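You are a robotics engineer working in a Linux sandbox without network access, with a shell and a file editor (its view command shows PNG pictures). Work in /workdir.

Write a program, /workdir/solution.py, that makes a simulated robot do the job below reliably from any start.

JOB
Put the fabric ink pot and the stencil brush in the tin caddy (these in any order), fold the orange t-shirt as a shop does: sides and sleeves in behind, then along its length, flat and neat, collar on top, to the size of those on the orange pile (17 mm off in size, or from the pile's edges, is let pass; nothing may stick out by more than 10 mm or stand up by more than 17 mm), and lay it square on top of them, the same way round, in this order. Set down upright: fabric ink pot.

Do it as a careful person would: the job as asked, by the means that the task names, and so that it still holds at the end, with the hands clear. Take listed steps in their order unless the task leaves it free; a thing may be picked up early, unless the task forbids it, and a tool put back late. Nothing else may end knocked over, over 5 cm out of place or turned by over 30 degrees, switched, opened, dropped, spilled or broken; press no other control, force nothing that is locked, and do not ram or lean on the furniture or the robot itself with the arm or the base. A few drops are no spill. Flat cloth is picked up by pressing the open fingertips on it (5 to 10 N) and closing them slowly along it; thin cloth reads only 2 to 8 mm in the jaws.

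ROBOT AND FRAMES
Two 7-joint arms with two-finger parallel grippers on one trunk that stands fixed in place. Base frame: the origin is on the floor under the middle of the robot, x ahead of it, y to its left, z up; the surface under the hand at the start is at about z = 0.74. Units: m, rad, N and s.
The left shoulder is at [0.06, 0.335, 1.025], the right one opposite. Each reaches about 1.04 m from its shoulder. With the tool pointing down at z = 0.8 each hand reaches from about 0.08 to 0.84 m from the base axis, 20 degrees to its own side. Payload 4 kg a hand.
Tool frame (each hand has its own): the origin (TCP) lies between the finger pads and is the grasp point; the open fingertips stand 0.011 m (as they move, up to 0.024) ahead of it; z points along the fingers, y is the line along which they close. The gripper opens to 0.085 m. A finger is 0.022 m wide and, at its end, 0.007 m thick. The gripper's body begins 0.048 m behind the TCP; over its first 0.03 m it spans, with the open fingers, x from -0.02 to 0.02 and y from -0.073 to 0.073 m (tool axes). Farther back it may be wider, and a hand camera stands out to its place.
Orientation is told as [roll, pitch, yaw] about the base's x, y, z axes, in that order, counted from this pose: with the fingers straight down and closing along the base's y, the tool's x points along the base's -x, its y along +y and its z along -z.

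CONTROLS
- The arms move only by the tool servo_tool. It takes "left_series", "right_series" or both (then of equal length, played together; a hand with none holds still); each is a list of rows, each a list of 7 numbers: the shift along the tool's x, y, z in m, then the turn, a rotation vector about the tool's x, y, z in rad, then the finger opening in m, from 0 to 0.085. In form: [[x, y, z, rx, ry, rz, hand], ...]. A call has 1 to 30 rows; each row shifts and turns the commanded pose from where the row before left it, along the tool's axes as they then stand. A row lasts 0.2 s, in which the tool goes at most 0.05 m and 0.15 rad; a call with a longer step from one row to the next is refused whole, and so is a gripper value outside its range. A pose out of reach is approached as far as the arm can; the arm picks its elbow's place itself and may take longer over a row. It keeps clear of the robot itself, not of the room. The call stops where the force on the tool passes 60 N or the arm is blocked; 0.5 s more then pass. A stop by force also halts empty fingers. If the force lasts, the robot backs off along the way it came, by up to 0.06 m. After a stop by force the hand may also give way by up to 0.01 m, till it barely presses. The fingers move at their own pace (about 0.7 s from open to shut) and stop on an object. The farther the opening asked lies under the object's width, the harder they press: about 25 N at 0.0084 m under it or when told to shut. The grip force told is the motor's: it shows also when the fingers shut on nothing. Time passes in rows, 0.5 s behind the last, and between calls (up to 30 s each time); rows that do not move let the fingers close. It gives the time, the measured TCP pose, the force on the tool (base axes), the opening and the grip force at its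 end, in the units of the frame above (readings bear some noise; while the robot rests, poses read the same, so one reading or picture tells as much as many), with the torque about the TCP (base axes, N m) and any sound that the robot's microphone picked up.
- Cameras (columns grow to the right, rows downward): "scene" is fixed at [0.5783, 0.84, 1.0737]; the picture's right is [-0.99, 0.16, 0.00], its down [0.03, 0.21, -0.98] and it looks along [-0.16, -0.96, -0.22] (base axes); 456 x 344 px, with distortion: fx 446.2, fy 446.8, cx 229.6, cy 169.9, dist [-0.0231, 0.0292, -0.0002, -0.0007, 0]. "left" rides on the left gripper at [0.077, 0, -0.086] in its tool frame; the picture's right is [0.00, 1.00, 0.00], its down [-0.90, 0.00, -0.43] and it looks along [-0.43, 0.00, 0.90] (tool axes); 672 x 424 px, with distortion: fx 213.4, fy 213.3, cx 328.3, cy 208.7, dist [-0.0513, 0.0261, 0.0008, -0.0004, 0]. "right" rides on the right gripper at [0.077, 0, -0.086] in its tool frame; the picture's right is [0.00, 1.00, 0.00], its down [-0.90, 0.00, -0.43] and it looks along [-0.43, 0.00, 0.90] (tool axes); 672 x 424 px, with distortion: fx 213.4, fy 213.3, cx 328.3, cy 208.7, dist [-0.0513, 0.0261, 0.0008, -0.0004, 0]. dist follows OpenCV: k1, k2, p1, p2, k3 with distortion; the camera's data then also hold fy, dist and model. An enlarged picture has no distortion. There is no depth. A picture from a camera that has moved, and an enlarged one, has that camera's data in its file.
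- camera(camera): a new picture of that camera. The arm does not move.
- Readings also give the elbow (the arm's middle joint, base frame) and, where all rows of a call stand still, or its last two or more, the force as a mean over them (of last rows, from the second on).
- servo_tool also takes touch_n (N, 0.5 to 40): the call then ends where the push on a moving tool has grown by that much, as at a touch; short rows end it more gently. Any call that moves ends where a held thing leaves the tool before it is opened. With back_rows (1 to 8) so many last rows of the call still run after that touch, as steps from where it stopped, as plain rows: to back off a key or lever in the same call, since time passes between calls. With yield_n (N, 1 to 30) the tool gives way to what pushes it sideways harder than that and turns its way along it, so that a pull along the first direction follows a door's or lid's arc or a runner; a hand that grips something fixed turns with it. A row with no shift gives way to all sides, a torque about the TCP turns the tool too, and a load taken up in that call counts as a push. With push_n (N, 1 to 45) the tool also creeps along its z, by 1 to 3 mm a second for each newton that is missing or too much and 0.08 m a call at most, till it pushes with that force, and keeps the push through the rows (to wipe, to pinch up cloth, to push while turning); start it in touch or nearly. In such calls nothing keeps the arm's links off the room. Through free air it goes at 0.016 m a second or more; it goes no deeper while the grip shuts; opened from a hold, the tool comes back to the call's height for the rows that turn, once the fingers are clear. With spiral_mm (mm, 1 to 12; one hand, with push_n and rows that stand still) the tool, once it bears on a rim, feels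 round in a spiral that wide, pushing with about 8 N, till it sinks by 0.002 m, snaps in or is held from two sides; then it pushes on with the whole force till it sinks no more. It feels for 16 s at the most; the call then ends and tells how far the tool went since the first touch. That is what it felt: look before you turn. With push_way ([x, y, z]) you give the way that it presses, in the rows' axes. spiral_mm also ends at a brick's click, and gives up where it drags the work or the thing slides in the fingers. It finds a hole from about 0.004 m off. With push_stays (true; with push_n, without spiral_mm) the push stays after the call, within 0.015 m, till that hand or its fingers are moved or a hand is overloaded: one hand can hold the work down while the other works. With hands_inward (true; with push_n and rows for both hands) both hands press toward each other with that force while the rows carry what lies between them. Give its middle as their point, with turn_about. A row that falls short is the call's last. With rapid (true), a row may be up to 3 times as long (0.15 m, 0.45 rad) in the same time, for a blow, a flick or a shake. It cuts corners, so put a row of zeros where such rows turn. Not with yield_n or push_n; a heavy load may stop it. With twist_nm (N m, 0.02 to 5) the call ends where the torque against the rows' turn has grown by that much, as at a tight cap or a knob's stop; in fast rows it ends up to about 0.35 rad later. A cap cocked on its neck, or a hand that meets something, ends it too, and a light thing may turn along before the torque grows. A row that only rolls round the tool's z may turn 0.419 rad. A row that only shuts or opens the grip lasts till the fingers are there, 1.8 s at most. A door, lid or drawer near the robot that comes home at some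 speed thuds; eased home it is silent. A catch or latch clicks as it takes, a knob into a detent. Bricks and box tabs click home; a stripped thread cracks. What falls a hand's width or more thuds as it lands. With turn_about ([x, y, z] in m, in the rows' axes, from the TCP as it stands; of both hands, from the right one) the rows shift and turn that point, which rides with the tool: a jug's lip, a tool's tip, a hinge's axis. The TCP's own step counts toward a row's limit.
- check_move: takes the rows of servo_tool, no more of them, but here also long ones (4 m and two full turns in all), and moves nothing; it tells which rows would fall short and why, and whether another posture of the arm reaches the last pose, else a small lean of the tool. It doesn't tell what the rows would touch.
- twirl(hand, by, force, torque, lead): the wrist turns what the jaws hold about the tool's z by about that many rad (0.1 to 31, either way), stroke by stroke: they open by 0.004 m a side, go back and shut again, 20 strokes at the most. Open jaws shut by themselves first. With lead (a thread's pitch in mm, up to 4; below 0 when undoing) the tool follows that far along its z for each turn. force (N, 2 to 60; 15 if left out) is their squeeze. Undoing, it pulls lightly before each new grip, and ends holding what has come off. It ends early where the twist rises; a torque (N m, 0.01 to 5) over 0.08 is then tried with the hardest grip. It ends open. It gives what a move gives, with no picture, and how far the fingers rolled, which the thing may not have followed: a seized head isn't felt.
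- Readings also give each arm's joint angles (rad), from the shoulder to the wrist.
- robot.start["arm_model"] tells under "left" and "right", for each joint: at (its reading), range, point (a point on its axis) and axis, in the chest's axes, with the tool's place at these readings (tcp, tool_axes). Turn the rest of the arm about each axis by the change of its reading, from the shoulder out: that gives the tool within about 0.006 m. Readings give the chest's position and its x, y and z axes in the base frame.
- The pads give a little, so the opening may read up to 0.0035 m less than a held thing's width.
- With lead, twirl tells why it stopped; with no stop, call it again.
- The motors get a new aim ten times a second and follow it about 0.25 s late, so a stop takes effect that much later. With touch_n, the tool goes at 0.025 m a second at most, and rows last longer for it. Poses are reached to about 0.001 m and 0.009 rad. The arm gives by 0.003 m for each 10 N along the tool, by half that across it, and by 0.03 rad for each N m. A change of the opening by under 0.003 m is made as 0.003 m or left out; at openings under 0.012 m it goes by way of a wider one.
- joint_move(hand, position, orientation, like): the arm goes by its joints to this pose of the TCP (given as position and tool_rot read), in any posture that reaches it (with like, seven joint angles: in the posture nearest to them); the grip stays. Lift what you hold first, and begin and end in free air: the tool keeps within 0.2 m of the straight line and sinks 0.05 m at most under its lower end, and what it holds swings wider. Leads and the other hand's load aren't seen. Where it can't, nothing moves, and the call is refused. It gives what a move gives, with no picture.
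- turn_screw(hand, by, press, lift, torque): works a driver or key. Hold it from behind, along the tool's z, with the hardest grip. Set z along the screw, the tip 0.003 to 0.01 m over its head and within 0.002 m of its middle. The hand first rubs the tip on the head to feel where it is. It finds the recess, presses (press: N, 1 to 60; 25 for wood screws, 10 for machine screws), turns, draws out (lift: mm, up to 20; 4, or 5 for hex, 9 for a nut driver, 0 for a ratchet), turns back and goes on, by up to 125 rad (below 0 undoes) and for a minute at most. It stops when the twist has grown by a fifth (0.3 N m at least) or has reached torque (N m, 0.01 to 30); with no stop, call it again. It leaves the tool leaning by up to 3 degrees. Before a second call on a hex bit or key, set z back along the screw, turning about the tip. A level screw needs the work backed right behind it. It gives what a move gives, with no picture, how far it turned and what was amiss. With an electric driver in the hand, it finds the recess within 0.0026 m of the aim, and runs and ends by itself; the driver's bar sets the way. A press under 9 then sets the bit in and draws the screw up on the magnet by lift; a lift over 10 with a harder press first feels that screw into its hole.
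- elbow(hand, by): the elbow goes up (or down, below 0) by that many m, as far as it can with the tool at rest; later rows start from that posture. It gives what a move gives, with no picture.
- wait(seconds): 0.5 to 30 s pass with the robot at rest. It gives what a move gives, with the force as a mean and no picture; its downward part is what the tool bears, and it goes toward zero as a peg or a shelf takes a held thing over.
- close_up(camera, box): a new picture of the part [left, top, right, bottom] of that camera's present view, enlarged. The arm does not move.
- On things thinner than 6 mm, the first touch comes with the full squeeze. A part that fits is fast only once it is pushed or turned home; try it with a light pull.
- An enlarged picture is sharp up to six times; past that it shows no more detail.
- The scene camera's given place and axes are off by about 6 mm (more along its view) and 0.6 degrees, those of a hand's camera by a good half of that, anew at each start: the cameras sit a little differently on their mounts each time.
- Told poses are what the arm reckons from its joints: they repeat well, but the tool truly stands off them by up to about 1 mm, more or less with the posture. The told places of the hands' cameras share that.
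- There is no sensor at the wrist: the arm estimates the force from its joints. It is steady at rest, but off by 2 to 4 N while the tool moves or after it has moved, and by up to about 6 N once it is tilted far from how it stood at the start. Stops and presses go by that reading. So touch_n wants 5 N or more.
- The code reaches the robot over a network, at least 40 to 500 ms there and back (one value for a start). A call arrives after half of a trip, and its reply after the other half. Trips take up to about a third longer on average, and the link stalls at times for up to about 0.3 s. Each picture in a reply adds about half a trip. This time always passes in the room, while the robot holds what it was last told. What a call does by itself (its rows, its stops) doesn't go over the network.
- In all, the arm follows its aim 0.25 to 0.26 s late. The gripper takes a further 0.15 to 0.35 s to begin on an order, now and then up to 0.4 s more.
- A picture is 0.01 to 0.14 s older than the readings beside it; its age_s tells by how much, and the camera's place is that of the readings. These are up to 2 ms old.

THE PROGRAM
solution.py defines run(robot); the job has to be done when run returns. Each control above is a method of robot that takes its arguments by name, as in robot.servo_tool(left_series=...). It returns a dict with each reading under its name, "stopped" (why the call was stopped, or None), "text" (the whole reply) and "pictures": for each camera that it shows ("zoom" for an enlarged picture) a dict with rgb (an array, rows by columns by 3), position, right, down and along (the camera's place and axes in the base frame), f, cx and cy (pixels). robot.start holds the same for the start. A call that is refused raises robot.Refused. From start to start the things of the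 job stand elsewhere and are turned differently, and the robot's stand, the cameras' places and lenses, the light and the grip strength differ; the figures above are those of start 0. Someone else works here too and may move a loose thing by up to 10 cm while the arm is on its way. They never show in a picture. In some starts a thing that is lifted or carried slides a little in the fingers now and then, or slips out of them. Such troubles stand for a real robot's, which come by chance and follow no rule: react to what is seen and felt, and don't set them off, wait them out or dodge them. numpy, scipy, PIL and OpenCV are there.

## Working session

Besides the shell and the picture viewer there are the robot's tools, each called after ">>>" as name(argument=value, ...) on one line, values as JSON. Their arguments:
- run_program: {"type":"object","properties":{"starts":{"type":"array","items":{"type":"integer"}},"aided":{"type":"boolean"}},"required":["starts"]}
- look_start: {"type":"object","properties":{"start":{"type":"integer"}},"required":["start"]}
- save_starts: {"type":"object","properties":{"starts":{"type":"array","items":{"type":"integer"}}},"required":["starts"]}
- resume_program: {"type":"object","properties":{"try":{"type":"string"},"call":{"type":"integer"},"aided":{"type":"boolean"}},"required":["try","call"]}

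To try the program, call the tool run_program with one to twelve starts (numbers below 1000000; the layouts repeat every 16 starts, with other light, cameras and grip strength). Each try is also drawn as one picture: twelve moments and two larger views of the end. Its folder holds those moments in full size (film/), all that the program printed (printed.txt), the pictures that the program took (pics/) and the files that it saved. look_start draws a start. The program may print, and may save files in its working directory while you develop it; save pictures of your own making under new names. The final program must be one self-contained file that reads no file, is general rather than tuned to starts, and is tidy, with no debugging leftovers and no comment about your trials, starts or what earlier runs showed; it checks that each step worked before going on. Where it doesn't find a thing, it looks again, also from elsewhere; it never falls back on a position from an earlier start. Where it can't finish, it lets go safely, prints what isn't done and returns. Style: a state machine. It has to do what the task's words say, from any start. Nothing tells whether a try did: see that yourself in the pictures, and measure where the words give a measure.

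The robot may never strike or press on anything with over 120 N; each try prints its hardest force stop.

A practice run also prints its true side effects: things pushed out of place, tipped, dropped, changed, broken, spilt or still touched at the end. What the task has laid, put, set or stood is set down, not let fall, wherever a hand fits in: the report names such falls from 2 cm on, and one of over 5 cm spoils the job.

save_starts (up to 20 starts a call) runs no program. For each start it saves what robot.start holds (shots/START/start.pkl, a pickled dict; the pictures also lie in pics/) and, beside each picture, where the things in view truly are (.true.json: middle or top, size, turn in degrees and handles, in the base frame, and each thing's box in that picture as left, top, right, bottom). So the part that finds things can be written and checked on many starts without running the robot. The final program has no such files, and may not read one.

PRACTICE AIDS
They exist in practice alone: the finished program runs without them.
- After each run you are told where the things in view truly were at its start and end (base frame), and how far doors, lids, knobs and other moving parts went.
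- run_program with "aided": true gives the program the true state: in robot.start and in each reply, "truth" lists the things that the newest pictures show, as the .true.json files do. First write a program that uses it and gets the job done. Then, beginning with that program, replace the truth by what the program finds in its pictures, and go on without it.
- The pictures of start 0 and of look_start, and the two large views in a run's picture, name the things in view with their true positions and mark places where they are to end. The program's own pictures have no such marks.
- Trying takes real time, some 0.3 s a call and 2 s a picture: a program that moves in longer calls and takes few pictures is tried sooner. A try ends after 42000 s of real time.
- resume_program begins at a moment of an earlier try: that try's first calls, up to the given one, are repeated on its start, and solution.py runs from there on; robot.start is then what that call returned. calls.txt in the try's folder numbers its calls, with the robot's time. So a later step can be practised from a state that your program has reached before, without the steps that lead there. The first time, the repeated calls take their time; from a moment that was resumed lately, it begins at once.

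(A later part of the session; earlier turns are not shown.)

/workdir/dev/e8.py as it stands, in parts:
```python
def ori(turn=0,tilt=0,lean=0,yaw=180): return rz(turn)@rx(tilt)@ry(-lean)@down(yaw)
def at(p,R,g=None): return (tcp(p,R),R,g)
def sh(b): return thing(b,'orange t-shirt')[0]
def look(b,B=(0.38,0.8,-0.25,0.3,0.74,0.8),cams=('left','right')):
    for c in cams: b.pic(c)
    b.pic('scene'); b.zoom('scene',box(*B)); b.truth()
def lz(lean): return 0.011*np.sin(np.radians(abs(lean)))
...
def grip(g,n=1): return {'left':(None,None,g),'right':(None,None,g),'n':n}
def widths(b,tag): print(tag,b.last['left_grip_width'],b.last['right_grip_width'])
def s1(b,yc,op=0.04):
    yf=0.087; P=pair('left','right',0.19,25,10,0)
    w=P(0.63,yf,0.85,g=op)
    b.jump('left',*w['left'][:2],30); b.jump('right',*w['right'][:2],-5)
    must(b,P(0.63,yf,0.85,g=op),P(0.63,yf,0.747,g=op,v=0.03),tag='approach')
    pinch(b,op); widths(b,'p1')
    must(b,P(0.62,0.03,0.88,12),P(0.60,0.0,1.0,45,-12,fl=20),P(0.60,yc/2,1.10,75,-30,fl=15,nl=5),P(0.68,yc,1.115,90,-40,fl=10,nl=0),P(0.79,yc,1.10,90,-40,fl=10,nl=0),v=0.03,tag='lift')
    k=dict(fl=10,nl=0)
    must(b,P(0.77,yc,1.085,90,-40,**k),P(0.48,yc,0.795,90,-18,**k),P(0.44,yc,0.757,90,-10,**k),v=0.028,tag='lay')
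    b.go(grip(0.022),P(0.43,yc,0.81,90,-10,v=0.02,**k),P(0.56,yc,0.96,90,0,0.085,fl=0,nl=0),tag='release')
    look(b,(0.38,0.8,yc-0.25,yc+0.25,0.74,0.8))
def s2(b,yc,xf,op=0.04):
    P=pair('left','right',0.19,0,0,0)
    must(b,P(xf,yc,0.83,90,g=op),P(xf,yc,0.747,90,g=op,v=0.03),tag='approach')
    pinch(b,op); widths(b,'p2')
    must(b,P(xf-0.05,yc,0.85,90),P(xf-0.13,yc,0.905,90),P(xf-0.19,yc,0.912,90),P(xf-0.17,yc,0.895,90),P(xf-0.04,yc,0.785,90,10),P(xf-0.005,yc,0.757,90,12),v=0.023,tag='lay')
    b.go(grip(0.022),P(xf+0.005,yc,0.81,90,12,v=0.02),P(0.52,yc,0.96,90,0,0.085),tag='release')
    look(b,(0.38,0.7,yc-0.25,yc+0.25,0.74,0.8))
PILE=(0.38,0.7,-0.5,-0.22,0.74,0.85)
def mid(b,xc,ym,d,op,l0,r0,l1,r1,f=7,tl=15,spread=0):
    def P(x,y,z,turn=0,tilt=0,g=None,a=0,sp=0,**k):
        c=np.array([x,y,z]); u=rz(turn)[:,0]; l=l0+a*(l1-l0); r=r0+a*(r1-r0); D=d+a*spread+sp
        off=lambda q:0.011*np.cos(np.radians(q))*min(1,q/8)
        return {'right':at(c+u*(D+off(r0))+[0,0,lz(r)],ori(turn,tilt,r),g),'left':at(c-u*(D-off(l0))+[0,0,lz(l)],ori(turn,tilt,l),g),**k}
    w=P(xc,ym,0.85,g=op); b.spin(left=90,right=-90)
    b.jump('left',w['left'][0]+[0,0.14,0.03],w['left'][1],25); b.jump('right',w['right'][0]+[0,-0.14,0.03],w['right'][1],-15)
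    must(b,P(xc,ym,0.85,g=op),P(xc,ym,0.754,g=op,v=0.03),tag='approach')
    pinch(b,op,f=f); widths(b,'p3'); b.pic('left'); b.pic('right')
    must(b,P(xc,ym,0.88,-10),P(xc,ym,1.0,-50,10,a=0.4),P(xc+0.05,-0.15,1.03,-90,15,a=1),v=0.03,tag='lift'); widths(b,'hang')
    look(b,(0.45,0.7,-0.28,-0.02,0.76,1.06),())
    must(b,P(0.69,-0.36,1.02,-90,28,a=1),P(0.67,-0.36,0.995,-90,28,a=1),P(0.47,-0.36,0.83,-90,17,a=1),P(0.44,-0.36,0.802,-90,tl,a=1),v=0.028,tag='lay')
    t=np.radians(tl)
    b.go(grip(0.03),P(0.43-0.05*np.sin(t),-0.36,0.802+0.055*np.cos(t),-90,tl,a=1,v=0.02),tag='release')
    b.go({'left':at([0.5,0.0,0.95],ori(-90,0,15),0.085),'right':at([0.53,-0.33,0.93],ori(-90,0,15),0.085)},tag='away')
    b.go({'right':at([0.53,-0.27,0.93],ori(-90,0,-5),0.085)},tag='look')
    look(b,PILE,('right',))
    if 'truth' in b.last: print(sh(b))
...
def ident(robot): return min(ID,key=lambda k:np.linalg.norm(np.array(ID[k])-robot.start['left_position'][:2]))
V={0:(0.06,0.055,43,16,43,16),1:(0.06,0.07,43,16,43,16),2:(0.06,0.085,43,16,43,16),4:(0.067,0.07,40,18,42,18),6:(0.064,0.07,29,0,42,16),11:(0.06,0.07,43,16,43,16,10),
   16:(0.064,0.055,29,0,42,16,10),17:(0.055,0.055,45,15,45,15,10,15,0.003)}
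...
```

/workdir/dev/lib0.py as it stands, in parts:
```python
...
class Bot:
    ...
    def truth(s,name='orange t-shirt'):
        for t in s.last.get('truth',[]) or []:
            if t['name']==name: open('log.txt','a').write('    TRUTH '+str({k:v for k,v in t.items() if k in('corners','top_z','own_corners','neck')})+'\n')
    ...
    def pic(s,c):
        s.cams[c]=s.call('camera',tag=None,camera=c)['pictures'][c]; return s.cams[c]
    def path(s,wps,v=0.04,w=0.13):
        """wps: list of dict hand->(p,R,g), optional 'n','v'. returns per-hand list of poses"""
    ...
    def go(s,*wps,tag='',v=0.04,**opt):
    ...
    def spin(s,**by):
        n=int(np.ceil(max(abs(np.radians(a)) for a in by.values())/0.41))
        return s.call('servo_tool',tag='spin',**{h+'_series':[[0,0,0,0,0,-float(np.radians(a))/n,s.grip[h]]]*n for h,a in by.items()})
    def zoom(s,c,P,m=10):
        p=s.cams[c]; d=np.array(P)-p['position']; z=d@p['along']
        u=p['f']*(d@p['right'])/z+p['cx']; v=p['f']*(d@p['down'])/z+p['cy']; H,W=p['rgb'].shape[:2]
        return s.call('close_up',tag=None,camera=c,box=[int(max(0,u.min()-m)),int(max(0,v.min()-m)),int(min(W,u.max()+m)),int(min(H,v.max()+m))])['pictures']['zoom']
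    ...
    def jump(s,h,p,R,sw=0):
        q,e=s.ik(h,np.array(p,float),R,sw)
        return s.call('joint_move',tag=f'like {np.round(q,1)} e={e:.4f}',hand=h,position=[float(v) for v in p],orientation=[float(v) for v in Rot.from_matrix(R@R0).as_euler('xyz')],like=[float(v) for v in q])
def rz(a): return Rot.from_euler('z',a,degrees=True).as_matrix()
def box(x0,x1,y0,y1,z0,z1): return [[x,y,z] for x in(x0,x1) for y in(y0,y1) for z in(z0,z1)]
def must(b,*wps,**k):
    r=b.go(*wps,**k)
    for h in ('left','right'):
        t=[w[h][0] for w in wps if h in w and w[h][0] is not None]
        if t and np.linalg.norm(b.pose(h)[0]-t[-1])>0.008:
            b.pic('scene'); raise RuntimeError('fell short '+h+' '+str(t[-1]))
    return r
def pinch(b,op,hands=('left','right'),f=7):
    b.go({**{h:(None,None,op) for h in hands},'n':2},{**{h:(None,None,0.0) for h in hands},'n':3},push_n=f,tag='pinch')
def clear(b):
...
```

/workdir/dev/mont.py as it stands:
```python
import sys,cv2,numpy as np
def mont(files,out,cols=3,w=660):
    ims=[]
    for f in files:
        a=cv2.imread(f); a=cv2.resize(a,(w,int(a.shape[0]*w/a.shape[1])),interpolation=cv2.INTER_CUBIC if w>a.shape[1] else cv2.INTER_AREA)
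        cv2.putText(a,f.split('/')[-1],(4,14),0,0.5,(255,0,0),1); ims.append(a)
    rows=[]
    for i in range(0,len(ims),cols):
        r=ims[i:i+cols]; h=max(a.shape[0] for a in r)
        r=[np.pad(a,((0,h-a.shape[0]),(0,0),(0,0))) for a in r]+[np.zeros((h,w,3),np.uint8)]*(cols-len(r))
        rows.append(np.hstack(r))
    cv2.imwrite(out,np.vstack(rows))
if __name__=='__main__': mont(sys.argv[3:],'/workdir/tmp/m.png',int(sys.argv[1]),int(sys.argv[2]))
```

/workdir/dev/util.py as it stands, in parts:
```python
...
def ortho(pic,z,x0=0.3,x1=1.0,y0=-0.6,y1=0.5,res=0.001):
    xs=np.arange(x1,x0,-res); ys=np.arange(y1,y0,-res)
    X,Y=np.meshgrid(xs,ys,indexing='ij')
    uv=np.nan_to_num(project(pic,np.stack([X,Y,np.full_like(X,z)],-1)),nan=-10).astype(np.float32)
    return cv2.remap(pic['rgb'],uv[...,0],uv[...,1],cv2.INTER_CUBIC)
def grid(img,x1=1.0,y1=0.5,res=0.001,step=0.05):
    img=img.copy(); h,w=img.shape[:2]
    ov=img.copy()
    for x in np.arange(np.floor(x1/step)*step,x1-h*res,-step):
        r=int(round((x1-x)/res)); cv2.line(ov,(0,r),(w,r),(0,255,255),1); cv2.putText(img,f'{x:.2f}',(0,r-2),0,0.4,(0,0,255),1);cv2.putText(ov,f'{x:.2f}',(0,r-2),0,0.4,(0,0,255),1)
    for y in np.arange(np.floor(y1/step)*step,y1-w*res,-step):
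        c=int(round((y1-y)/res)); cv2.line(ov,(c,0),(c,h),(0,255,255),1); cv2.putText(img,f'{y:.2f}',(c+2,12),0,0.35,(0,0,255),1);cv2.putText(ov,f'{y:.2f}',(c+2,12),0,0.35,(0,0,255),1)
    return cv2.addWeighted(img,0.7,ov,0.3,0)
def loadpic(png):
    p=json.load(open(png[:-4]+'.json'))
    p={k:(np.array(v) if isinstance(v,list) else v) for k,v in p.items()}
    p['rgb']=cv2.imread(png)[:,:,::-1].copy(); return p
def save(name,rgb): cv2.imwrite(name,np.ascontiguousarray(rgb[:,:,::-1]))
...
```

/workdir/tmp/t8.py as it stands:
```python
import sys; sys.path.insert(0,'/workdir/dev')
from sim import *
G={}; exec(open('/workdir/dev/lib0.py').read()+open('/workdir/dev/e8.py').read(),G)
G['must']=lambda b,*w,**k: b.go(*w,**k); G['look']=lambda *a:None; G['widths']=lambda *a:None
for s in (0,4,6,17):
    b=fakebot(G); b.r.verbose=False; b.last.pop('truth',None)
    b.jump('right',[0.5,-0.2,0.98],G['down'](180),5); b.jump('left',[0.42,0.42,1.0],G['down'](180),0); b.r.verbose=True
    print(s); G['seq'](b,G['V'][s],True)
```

View /workdir/tmp/m.png

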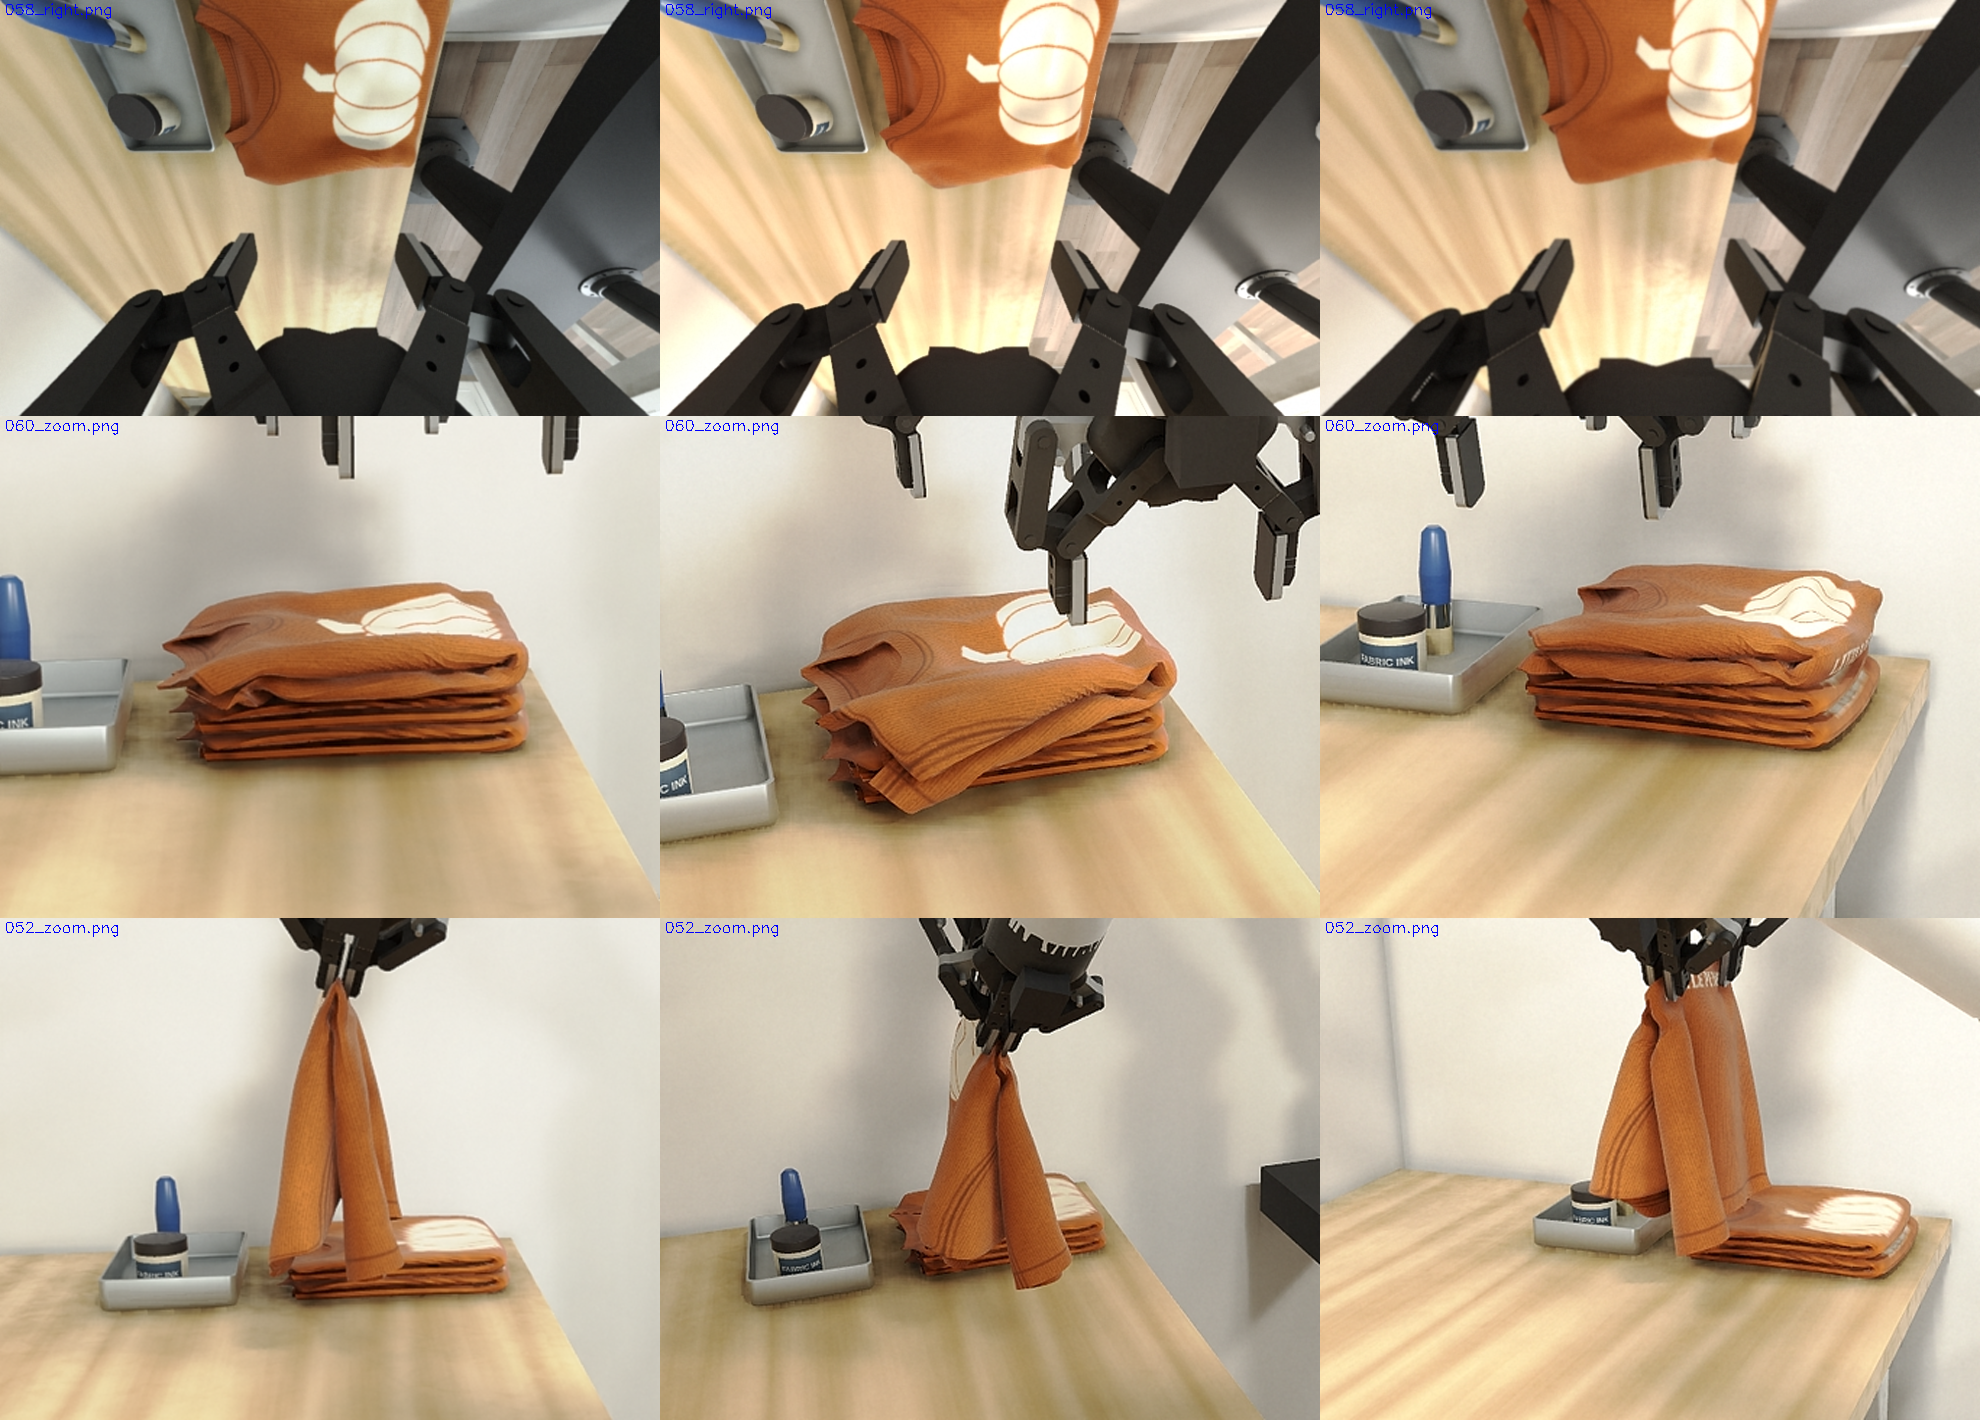

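```bash
cd /workdir
python3 - <<'E'
import sys; sys.path.insert(0,'dev')
from util import *
import glob
ims=[]
for s in (0,4,6,16):
    fs=sorted(glob.glob(f'runs/010_start{s}/pics/*_right.png'))
    row=[]
    for f in fs[1:3]:
        p=loadpic(f); row.append(grid(ortho(p,0.75,0.38,0.82,-0.3,0.25),0.82,0.25))
    ims.append(np.vstack(row))
save('tmp/a.png',np.hstack(ims))
E
```

```text
(no output)
```

View /workdir/tmp/a.png

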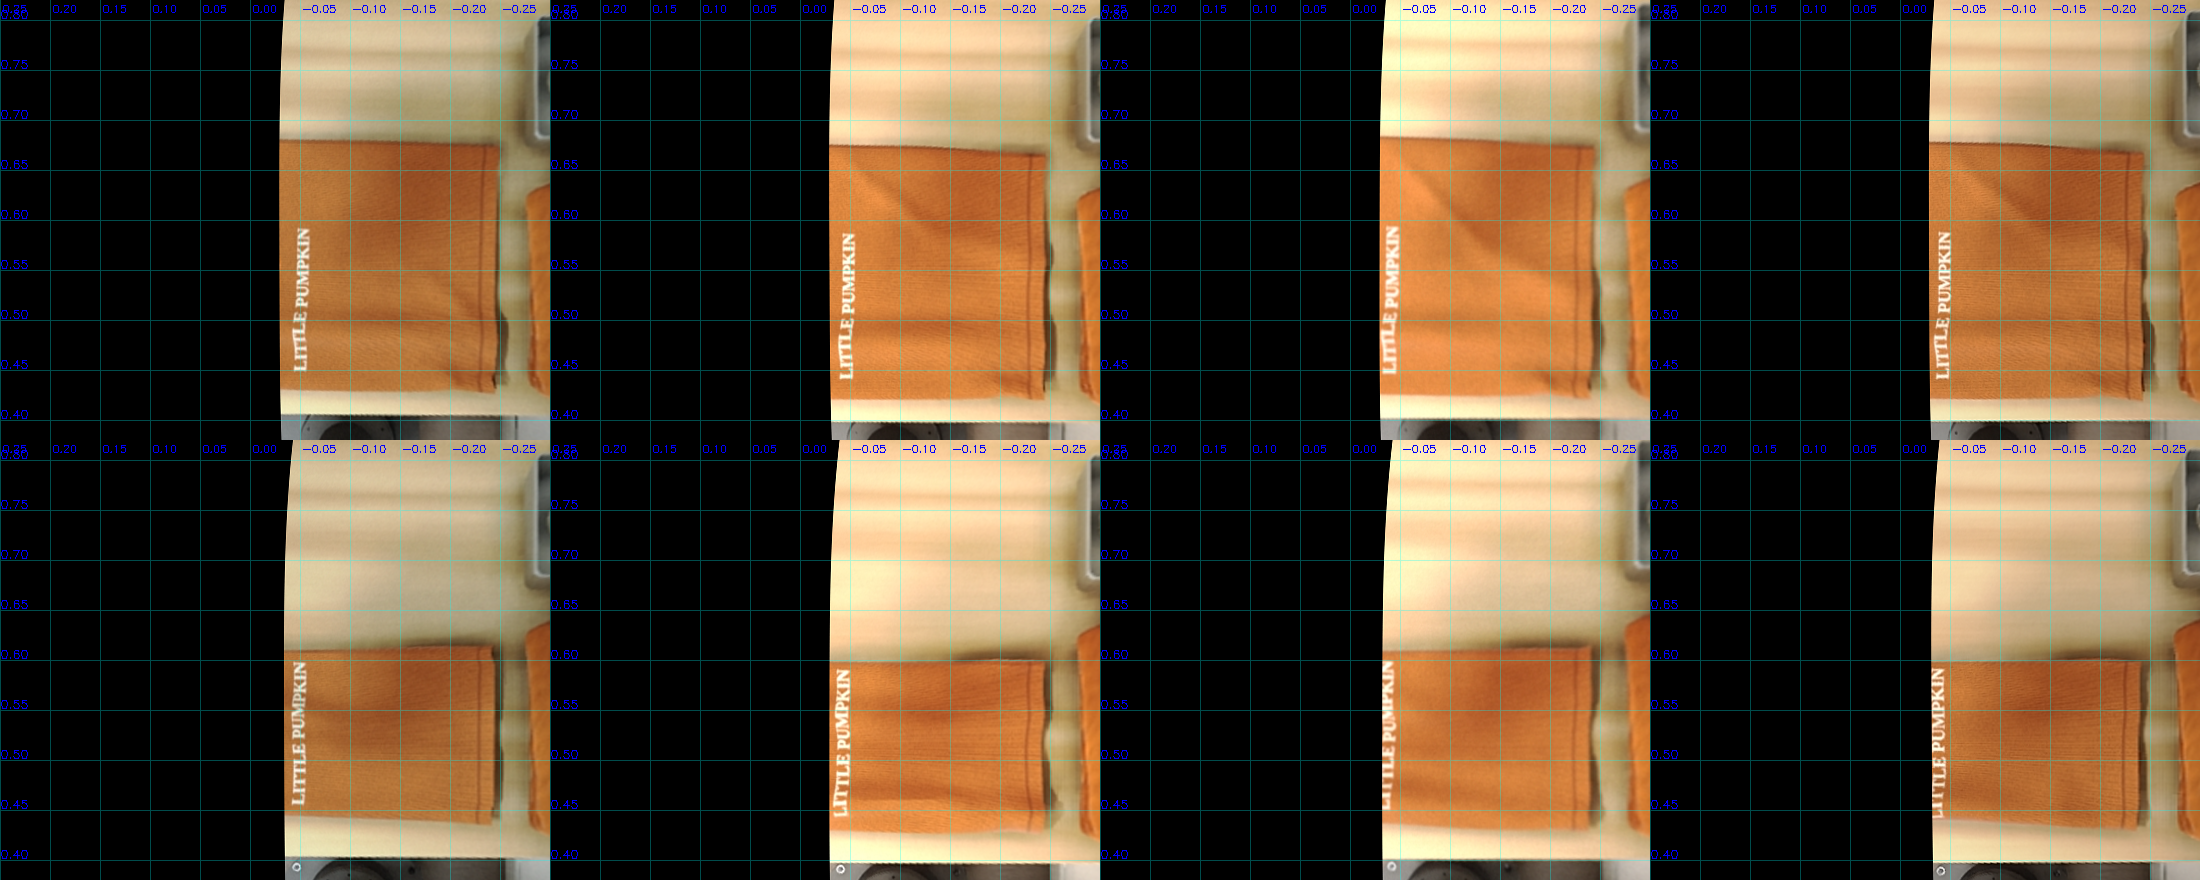

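```bash
cd /workdir; sed -i 's/t\[-1\])>0.008/t[-1])>0.018/' dev/lib0.py
python3 - <<'E'
s=open('dev/e8.py').read()
head=s[:s.index('def mid(')].replace('yf=0.087','yf=0.089')
ids=s[s.index('ID={'):s.index('V={0')]
body='''
def side(d,l0,r0):
    def P(x,y,z,turn=0,tilt=0,g=None,l=l0,r=r0,sp=0,**k):
        c=np.array([x,y,z]); u=rz(turn)[:,0]; D=d+sp
        off=lambda q:0.011*np.cos(np.radians(q))*min(1,q/8)
        return {'right':at(c+u*(D+off(r0))+[0,0,lz(r)],ori(turn,tilt,r),g),'left':at(c-u*(D-off(l0))+[0,0,lz(l)],ori(turn,tilt,l),g),**k}
    return P
STRIP=(0.38,0.7,-0.25,0.33,0.74,0.8)
def tuck(b,xc,yh,a,op):
    P=side(0.066,29,0); y=yh+a
    w=P(xc,y,0.85,g=op); b.spin(left=90,right=-90)
    b.jump('left',w['left'][0]+[0,0.14,0.03],w['left'][1],25); b.jump('right',w['right'][0]+[0,-0.14,0.03],w['right'][1],-15)
    must(b,P(xc,y,0.85,g=op),P(xc,y,0.754,g=op,v=0.03),tag='approach')
    pinch(b,op); widths(b,'p3')
    H=0.74+a-0.003
    must(b,P(xc,y+0.015,0.74+0.6*a),P(xc,y+0.05,H+0.012),P(xc,y+a+0.025,H+0.008,0,8),P(xc,y+a+0.01,H-0.012,0,12),P(xc,y+0.02,0.775,0,15),P(xc,y,0.76,0,15),v=0.02,tag='tuck')
    b.go(grip(0.03),P(xc,y-0.012,0.81,0,15,v=0.02),P(xc,y+0.05,0.9,0,0,g=0.07),tag='release')
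    look(b,STRIP,('right',))
def roll(b,xc,yh,a,op,H):
    P=side(0.066,29,0); ym=yh+0.215; yf=yh+a
    must(b,P(xc,ym,0.83,g=op),P(xc,ym,0.754,g=op,v=0.03),tag='approach')
    pinch(b,op); widths(b,'p4')
    r=ym-yf
    must(b,P(xc,ym-0.15*r,0.74+0.55*H),P(xc,ym-0.5*r,0.74+0.9*H),P(xc,yf,0.74+H,0,8),P(xc,yf-0.04,0.74+H,0,15),v=0.025,tag='roll1')
    b.pic('scene'); b.zoom('scene',box(0.4,0.65,yf-0.06,yf+0.2,0.74,0.92)); b.truth()
    ye=yf-r-0.015
    must(b,P(xc,ye+0.03,0.785,0,22),P(xc,ye,0.765,0,22),v=0.025,tag='roll2')
    b.go(grip(0.035),P(xc,ye-0.018,0.815,0,22,v=0.02),P(xc,ye+0.1,0.93,0,0,g=0.07),tag='release')
    look(b,(0.38,0.7,-0.25,0.05,0.74,0.8),('right','left'))
def carry(b,xc,ye,op,inset,f):
    P=side(0.064,42,16); y=ye-inset-op/2
    must(b,P(xc,y,0.85,g=op),P(xc,y,0.767,g=op,v=0.03),tag='approach')
    pinch(b,op,f=f); widths(b,'p5'); b.pic('left'); b.pic('right')
    L=0.225-inset-op/2
    must(b,P(xc,y-0.03,0.85),P(xc,y-0.11,0.74+L,-10),P(xc-0.01,y-0.1,0.99,-50,5),P(xc-0.02,-0.17,1.0,-90,5),v=0.03,tag='lift'); widths(b,'hang')
    look(b,(0.42,0.62,-0.28,-0.05,0.76,1.02),())
    xe=0.425+L
    must(b,P(0.45,-0.36,0.99,-90,0),P(0.445,-0.36,0.79+L-0.02,-90,0),P(0.425+0.6*L,-0.36,0.79+0.62*L,-90,5),P(xe-0.01,-0.36,0.83,-90,15),P(xe,-0.36,0.808,-90,18),v=0.026,tag='lay')
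    b.go(grip(op,2),P(xe-0.01,-0.36,0.86,-90,18,v=0.02),tag='release')
    b.go({'left':at([0.5,0.0,0.95],ori(-90,0,15),0.085),'right':at([0.53,-0.31,0.97],ori(-90,0,10),0.085)},tag='away')
    look(b,PILE,('right',))
def seq(b,var,fake=False):
    yc=0.09; a,op3,H,op5,inset,f=var
    s1(b,yc)
    if fake: xm=0.525; yh=yc-0.215
    else: t=sh(b); c=np.array(t['own_corners']); xm=0.5*(c[:2,0].max()-0.1665+t['neck'][0]); yh=c[:2,1].mean()
    s2(b,yh+0.215,xm+0.094)
    if not fake: t=sh(b); c=np.array(t['own_corners']); xm=0.5*(c[:2,0].mean()+t['neck'][0]); yh=c[:2,1].mean()
    tuck(b,xm,yh,a,op3); roll(b,xm,yh,a,0.07,H)
    ye=yh+2*a-0.015
    if not fake: t=sh(b); c=np.array(t['own_corners']); xm=t['neck'][0]; ye=min(c[:2,1].mean(),t['neck'][1]); print(t['own_corners'],t['neck'],t['corners'])
    carry(b,xm,ye,op5,inset,f)
'''
tail='''V={0:(0.08,0.06,0.145,0.07,0.012,8),1:(0.08,0.07,0.16,0.085,0.012,8),2:(0.095,0.07,0.135,0.07,0.012,10),4:(0.095,0.07,0.15,0.085,0.02,10),6:(0.11,0.07,0.125,0.06,0.012,8),11:(0.11,0.07,0.14,0.085,0.012,10)}
def run(robot):
    b=Bot(robot); s=ident(robot); print(s,V[s])
    try: clear(b); seq(b,V[s])
    except RuntimeError as e: print(e)
'''
open('dev/e9.py','w').write(head+body+ids+tail)
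E
sed 's/e8/e9/; s/for s in (0,4,6,17)/for s in (1,11)/' tmp/t8.py > tmp/t9.py; python3 tmp/t9.py; cat dev/lib0.py dev/e9.py > solution.py
```

```text
1
  spin           t=58 step=0.356 | l [-0.   0.4 -0.2  1.5  0.1  1.2 -0.2] r [ 0.3  0.5 -0.2  1.3  0.1  1.3 -0.6]
  release        t=87 arm=0.143 wall=-0.500 | l [ 0.6  0.7 -0.8  1.5  1.1  1.2 -1.7] r [ 0.2  0.8 -0.4  1.1  0.3  1.3 -0.6]
  lay            t=100 wall=-0.497 | l [ 0.3  1.3 -1.1  1.1  1.3  0.5  0.3] r [ 0.2  0.6  0.3  1.9  0.3  0.3 -1.9]
  release        t=101 wall=-0.497 | l [ 0.3  1.3 -1.2  1.1  1.3  0.6  0.3] r [ 0.1  0.5  0.2  1.9  0.3  0.5 -1.8]
11
  spin           t=58 step=0.356 | l [-0.   0.4 -0.2  1.5  0.1  1.2 -0.2] r [ 0.3  0.5 -0.2  1.3  0.1  1.3 -0.6]
  lift           t=96 step=0.346 | l [-0.2  1.1 -1.6  1.5  0.9  0.9  0.3] r [ 0.5  0.4  0.1  1.5  0.3  1.3 -2. ]
  lay            t=100 wall=-0.497 | l [ 0.3  1.3 -1.2  1.1  1.3  0.5  0.3] r [ 0.2  0.6  0.3  1.9  0.3  0.3 -1.8]
  release        t=102 wall=-0.497 | l [ 0.3  1.3 -1.2  1.1  1.3  0.6  0.3] r [ 0.2  0.5  0.3  1.9  0.3  0.5 -1.8]
```

```bash
cd /workdir; sed -i 's/,0,22/,0,12/g' dev/e9.py; python3 tmp/t9.py; cat dev/lib0.py dev/e9.py > solution.py
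```

```text
1
  spin           t=58 step=0.356 | l [-0.   0.4 -0.2  1.5  0.1  1.2 -0.2] r [ 0.3  0.5 -0.2  1.3  0.1  1.3 -0.6]
  release        t=87 arm=0.150 | l [ 0.5  0.7 -0.9  1.5  1.1  1.2 -1.7] r [ 0.2  0.8 -0.4  1.1  0.3  1.3 -0.6]
  lay            t=100 wall=-0.497 | l [ 0.3  1.3 -1.1  1.1  1.3  0.5  0.3] r [ 0.2  0.6  0.3  1.9  0.3  0.3 -1.8]
  release        t=101 wall=-0.497 | l [ 0.3  1.3 -1.2  1.1  1.3  0.6  0.3] r [ 0.1  0.5  0.3  1.9  0.3  0.5 -1.8]
11
  spin           t=58 step=0.356 | l [-0.   0.4 -0.2  1.5  0.1  1.2 -0.2] r [ 0.3  0.5 -0.2  1.3  0.1  1.3 -0.6]
  lift           t=96 step=0.344 | l [-0.2  1.1 -1.6  1.5  0.9  0.9  0.3] r [ 0.5  0.4  0.1  1.5  0.3  1.3 -2. ]
  lay            t=100 wall=-0.497 | l [ 0.3  1.3 -1.2  1.1  1.3  0.5  0.3] r [ 0.2  0.6  0.3  1.9  0.3  0.3 -1.8]
  release        t=102 wall=-0.497 | l [ 0.3  1.3 -1.2  1.1  1.3  0.6  0.3] r [ 0.2  0.5  0.3  1.9  0.3  0.5 -1.8]
```

>>> run_program(starts=[0,1,2,4,6,11], aided=true)

```text
start 0: the program ran to its end; ended at 191 s after 61 calls; force stops 0; side effects: none; picture: runs/011_start0/film.png
truly, at the start (base frame, m): fabric ink pot middle [0.51, -0.214, 0.766], turned -98.0 degrees; tin caddy top [0.735, -0.365, 0.743], turned -90.0 degrees; stencil brush middle [0.545, 0.254, 0.787], turned -113.0 degrees; orange t-shirt middle [0.646, -0.005, 0.742], its own corners (two of the hem, then the upper outer ends) [[0.415, 0.161, 0.742], [0.415, -0.172, 0.742], [0.761, -0.258, 0.743], [0.761, 0.247, 0.743]], the middle of its top edge [0.849, -0.005, 0.742], 100% lying open; folded orange t-shirt middle [0.536, -0.36, 0.771], turned -89.0 degrees; folded orange t-shirt middle [0.535, -0.368, 0.75], turned -91.0 degrees; tin caddy middle [0.735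, -0.365, 0.755], turned -90.0 degrees
truly, at the end (base frame, m): fabric ink pot middle [0.745, -0.322, 0.77], turned 172.0 degrees; tin caddy top [0.735, -0.363, 0.743], turned -90.0 degrees; stencil brush middle [0.745, -0.4, 0.791], turned -163.0 degrees; orange t-shirt middle [0.575, -0.351, 0.799], its own corners (two of the hem, then the upper outer ends) [[0.644, -0.313, 0.783], [0.631, -0.38, 0.783], [0.604, -0.315, 0.815], [0.602, -0.374, 0.803]], the middle of its top edge [0.655, -0.359, 0.786], 22% lying open; folded orange t-shirt middle [0.536, -0.36, 0.771], turned -89.0 degrees; folded orange t-shirt middle [0.535, -0.368, 0.75], turned -91.0 degrees; tin caddy middle [0.735, -0.363, 0.755], turned -90.0 degrees
0 (0.08, 0.06, 0.145, 0.07, 0.012, 8)
p1 0.0043 0.005
p2 0.0032 0.005
p3 0.004 0.0072
p4 0.0065 0.0072
[[0.484, -0.025, 0.748], [0.555, -0.052, 0.742], [0.49, -0.089, 0.77], [0.554, -0.095, 0.751]] [0.53, -0.026, 0.75] [[0.617, -0.208, 0.766], [0.625, -0.039, 0.759], [0.439, -0.03, 0.751], [0.446, -0.211, 0.769]]
p5 0.0101 0.0112
hang 0.0076 0.0101

start 1: the program ran to its end; ended at 197 s after 61 calls; force stops 0; side effects: none; picture: runs/011_start1/film.png
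truly, at the start (base frame, m): fabric ink pot middle [0.573, -0.209, 0.766], turned -89.0 degrees; tin caddy top [0.735, -0.365, 0.743], turned -90.0 degrees; stencil brush middle [0.595, 0.273, 0.787], turned -57.0 degrees; orange t-shirt middle [0.646, -0.005, 0.742], its own corners (two of the hem, then the upper outer ends) [[0.415, 0.161, 0.742], [0.415, -0.172, 0.742], [0.761, -0.258, 0.743], [0.761, 0.247, 0.743]], the middle of its top edge [0.849, -0.005, 0.742], 100% lying open; folded orange t-shirt middle [0.536, -0.36, 0.771], turned -89.0 degrees; folded orange t-shirt middle [0.535, -0.368, 0.75], turned -91.0 degrees; checked napkin middle [0.607, 0.469, 0.76], its own corners [[0.706, 0.527, 0.741], [0.653, 0.406, 0.741], [0.652, 0.416, 0.756], [0.493, 0.545, 0.741]], 28% lying open; tin caddy middle [0.735, -0.365, 0.755], turned -90.0 degrees
truly, at the end (base frame, m): fabric ink pot middle [0.744, -0.322, 0.77], turned -176.0 degrees; tin caddy top [0.735, -0.362, 0.743], turned -90.0 degrees; stencil brush middle [0.745, -0.401, 0.791], turned -104.0 degrees; orange t-shirt middle [0.504, -0.303, 0.783], its own corners (two of the hem, then the upper outer ends) [[0.459, -0.142, 0.748], [0.534, -0.196, 0.754], [0.448, -0.469, 0.77], [0.489, -0.287, 0.798]], the middle of its top edge [0.585, -0.362, 0.783], 37% lying open; folded orange t-shirt middle [0.536, -0.36, 0.771], turned -89.0 degrees; folded orange t-shirt middle [0.535, -0.368, 0.75], turned -91.0 degrees; tin caddy middle [0.735, -0.362, 0.755], turned -90.0 degrees
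1 (0.08, 0.07, 0.16, 0.085, 0.012, 8)
p1 0.0048 0.0037
p2 0.0044 0.0048
p3 0.0082 0.0082
p4 0.0071 0.0071
[[0.474, -0.021, 0.745], [0.562, -0.027, 0.751], [0.481, -0.115, 0.765], [0.554, -0.135, 0.756]] [0.532, -0.034, 0.748] [[0.614, -0.038, 0.742], [0.428, -0.028, 0.745], [0.437, -0.211, 0.751], [0.608, -0.219, 0.78]]
p5 0.0037 0.0027
hang 0.0031 0.0024

start 2: the program ran to its end; ended at 187 s after 61 calls; force stops 0; side effects: none; picture: runs/011_start2/film.png
truly, at the start (base frame, m): fabric ink pot middle [0.564, -0.206, 0.766], turned -87.0 degrees; tin caddy top [0.735, -0.365, 0.743], turned -90.0 degrees; stencil brush middle [0.5, 0.181, 0.787], turned -96.0 degrees; orange t-shirt middle [0.646, -0.005, 0.742], its own corners (two of the hem, then the upper outer ends) [[0.415, 0.162, 0.742], [0.415, -0.171, 0.742], [0.761, -0.257, 0.743], [0.761, 0.247, 0.743]], the middle of its top edge [0.849, -0.005, 0.742], 100% lying open; folded orange t-shirt middle [0.536, -0.36, 0.771], turned -89.0 degrees; folded orange t-shirt middle [0.535, -0.368, 0.75], turned -91.0 degrees; tin caddy middle [0.735, -0.365, 0.755], turned -90.0 degrees
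truly, at the end (base frame, m): fabric ink pot middle [0.743, -0.323, 0.77], turned -177.0 degrees; tin caddy top [0.735, -0.363, 0.743], turned -90.0 degrees; stencil brush middle [0.746, -0.4, 0.791], turned -146.0 degrees; orange t-shirt middle [0.557, -0.369, 0.8], its own corners (two of the hem, then the upper outer ends) [[0.525, -0.286, 0.783], [0.611, -0.407, 0.783], [0.618, -0.323, 0.803], [0.61, -0.363, 0.782]], the middle of its top edge [0.66, -0.369, 0.77], 27% lying open; folded orange t-shirt middle [0.536, -0.36, 0.771], turned -89.0 degrees; folded orange t-shirt middle [0.535, -0.368, 0.75], turned -91.0 degrees; tin caddy middle [0.735, -0.363, 0.755], turned -90.0 degrees
2 (0.095, 0.07, 0.135, 0.07, 0.012, 10)
p1 0.0048 0.0036
p2 0.0048 0.0048
p3 0.006 0.0068
p4 0.008 0.0077
[[0.448, -0.028, 0.755], [0.571, -0.028, 0.76], [0.48, -0.057, 0.759], [0.534, -0.058, 0.745]] [0.515, 0.003, 0.746] [[0.618, -0.182, 0.76], [0.621, -0.005, 0.763], [0.418, 0.0, 0.742], [0.438, -0.181, 0.751]]
p5 0.0065 0.0083
hang 0.0056 0.0071

start 4: the program ran to its end; ended at 184 s after 61 calls; force stops 0; side effects: none; picture: runs/011_start4/film.png
truly, at the start (base frame, m): fabric ink pot middle [0.505, -0.214, 0.766], turned -80.0 degrees; tin caddy top [0.735, -0.365, 0.743], turned -90.0 degrees; stencil brush middle [0.465, 0.197, 0.787], turned -119.0 degrees; orange t-shirt middle [0.646, -0.005, 0.742], its own corners (two of the hem, then the upper outer ends) [[0.415, 0.161, 0.742], [0.415, -0.172, 0.742], [0.761, -0.258, 0.743], [0.761, 0.247, 0.743]], the middle of its top edge [0.849, -0.005, 0.742], 100% lying open; folded orange t-shirt middle [0.536, -0.36, 0.771], turned -89.0 degrees; folded orange t-shirt middle [0.535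, -0.368, 0.75], turned -91.0 degrees; tin caddy middle [0.735, -0.365, 0.755], turned -90.0 degrees
truly, at the end (base frame, m): fabric ink pot middle [0.745, -0.325, 0.77], turned -171.0 degrees; tin caddy top [0.735, -0.364, 0.743], turned -90.0 degrees; stencil brush middle [0.747, -0.399, 0.791], turned -170.0 degrees; orange t-shirt middle [0.495, -0.315, 0.788], its own corners (two of the hem, then the upper outer ends) [[0.446, -0.181, 0.749], [0.543, -0.224, 0.751], [0.493, -0.363, 0.79], [0.485, -0.264, 0.767]], the middle of its top edge [0.582, -0.384, 0.783], 30% lying open; folded orange t-shirt middle [0.536, -0.36, 0.771], turned -89.0 degrees; folded orange t-shirt middle [0.535, -0.368, 0.75], turned -91.0 degrees; tin caddy middle [0.735, -0.364, 0.755], turned -90.0 degrees
4 (0.095, 0.07, 0.15, 0.085, 0.02, 10)
p1 0.0053 0.004
p2 0.0048 0.0053
p3 0.0064 0.0077
p4 0.0055 0.0068
[[0.469, 0.005, 0.747], [0.576, 0.006, 0.746], [0.495, -0.066, 0.753], [0.504, -0.014, 0.746]] [0.545, 0.005, 0.745] [[0.638, -0.017, 0.751], [0.397, -0.008, 0.758], [0.428, -0.175, 0.752], [0.61, -0.181, 0.77]]
p5 0.0024 0.0059
hang 0.0024 0.0044

start 6: the program ran to its end; ended at 203 s after 61 calls; force stops 0; side effects: none; picture: runs/011_start6/film.png
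truly, at the start (base frame, m): fabric ink pot middle [0.48, -0.205, 0.766], turned -82.0 degrees; tin caddy top [0.735, -0.365, 0.743], turned -90.0 degrees; stencil brush middle [0.587, 0.258, 0.787], turned -116.0 degrees; orange t-shirt middle [0.646, -0.005, 0.742], its own corners (two of the hem, then the upper outer ends) [[0.415, 0.162, 0.742], [0.415, -0.171, 0.742], [0.761, -0.257, 0.743], [0.761, 0.247, 0.743]], the middle of its top edge [0.849, -0.005, 0.742], 100% lying open; folded orange t-shirt middle [0.536, -0.36, 0.771], turned -89.0 degrees; folded orange t-shirt middle [0.535, -0.368, 0.75], turned -91.0 degrees; tin caddy middle [0.735, -0.365, 0.755], turned -90.0 degrees; checked napkin middle [0.607, 0.469, 0.76], its own corners [[0.706, 0.527, 0.741], [0.652, 0.406, 0.741], [0.652, 0.416, 0.756], [0.493, 0.545, 0.741]], 28% lying open
truly, at the end (base frame, m): fabric ink pot middle [0.744, -0.324, 0.77], turned -172.0 degrees; tin caddy top [0.735, -0.362, 0.743], turned -90.0 degrees; stencil brush middle [0.743, -0.4, 0.791], turned -167.0 degrees; orange t-shirt middle [0.528, -0.322, 0.789], its own corners (two of the hem, then the upper outer ends) [[0.451, -0.203, 0.747], [0.519, -0.246, 0.763], [0.623, -0.321, 0.791], [0.488, -0.259, 0.776]], the middle of its top edge [0.591, -0.372, 0.783], 31% lying open; folded orange t-shirt middle [0.536, -0.36, 0.771], turned -89.0 degrees; folded orange t-shirt middle [0.535, -0.368, 0.75], turned -91.0 degrees; tin caddy middle [0.735, -0.362, 0.755], turned -90.0 degrees
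6 (0.11, 0.07, 0.125, 0.06, 0.012, 8)
p1 0.0044 0.0044
p2 0.0044 0.0044
p3 0.0068 0.0064
p4 0.0068 0.0076
[[0.479, 0.033, 0.744], [0.573, -0.036, 0.752], [0.486, -0.025, 0.753], [0.564, -0.034, 0.757]] [0.524, 0.038, 0.742] [[0.613, -0.154, 0.763], [0.627, 0.025, 0.752], [0.427, 0.027, 0.758], [0.434, -0.151, 0.755]]
p5 0.0036 0.006
hang 0.0032 0.0044

start 11: the program ran to its end; ended at 172 s after 61 calls; force stops 0; side effects: none; picture: runs/011_start11/film.png
truly, at the start (base frame, m): fabric ink pot middle [0.54, -0.206, 0.766], turned -71.0 degrees; tin caddy top [0.735, -0.365, 0.743], turned -90.0 degrees; stencil brush middle [0.565, 0.238, 0.787], turned -105.0 degrees; orange t-shirt middle [0.646, -0.005, 0.742], its own corners (two of the hem, then the upper outer ends) [[0.415, 0.161, 0.742], [0.415, -0.172, 0.742], [0.761, -0.258, 0.743], [0.761, 0.247, 0.743]], the middle of its top edge [0.849, -0.005, 0.742], 100% lying open; folded orange t-shirt middle [0.536, -0.36, 0.771], turned -89.0 degrees; folded orange t-shirt middle [0.535, -0.368, 0.75], turned -91.0 degrees; tin caddy middle [0.735, -0.365, 0.755], turned -90.0 degrees; checked napkin middle [0.607, 0.469, 0.76], its own corners [[0.706, 0.527, 0.741], [0.653, 0.406, 0.741], [0.652, 0.416, 0.756], [0.493, 0.545, 0.741]], 28% lying open
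truly, at the end (base frame, m): fabric ink pot middle [0.746, -0.324, 0.77], turned -162.0 degrees; tin caddy top [0.735, -0.363, 0.743], turned -90.0 degrees; stencil brush middle [0.748, -0.401, 0.791], turned -155.0 degrees; orange t-shirt middle [0.578, -0.353, 0.803], its own corners (two of the hem, then the upper outer ends) [[0.599, -0.283, 0.783], [0.618, -0.411, 0.808], [0.612, -0.305, 0.808], [0.611, -0.361, 0.785]], the middle of its top edge [0.623, -0.362, 0.783], 20% lying open; folded orange t-shirt middle [0.536, -0.36, 0.771], turned -89.0 degrees; folded orange t-shirt middle [0.535, -0.368, 0.75], turned -91.0 degrees; tin caddy middle [0.735, -0.363, 0.755], turned -90.0 degrees
11 (0.11, 0.07, 0.14, 0.085, 0.012, 10)
p1 0.004 0.0036
p2 0.0044 0.0048
p3 0.0076 0.0068
p4 0.0092 0.008
[[0.45, 0.014, 0.745], [0.576, -0.028, 0.756], [0.471, -0.034, 0.753], [0.531, -0.016, 0.747]] [0.52, 0.029, 0.742] [[0.611, -0.156, 0.755], [0.617, 0.029, 0.75], [0.414, 0.007, 0.755], [0.449, -0.16, 0.753]]
p5 0.0112 0.0088
hang 0.0092 0.0076
```

```bash
cd /workdir; ls runs/011_start0/pics/*.png | xargs -n1 basename | tr '\n' ' '; python3 dev/mont.py 5 400 $(for s in 0 1 2 4 6 11; do ls runs/011_start$s/pics/*zoom.png | tail -5; done)
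```

```text
000_left.png 000_right.png 000_scene.png 026_left.png 027_right.png 028_scene.png 029_zoom.png 036_left.png 037_right.png 038_scene.png 039_zoom.png 051_right.png 052_scene.png 053_zoom.png 058_scene.png 059_zoom.png 062_right.png 063_left.png 064_scene.png 065_zoom.png 069_left.png 070_right.png 072_scene.png 073_zoom.png 078_right.png 079_scene.png 080_zoom.png 
```

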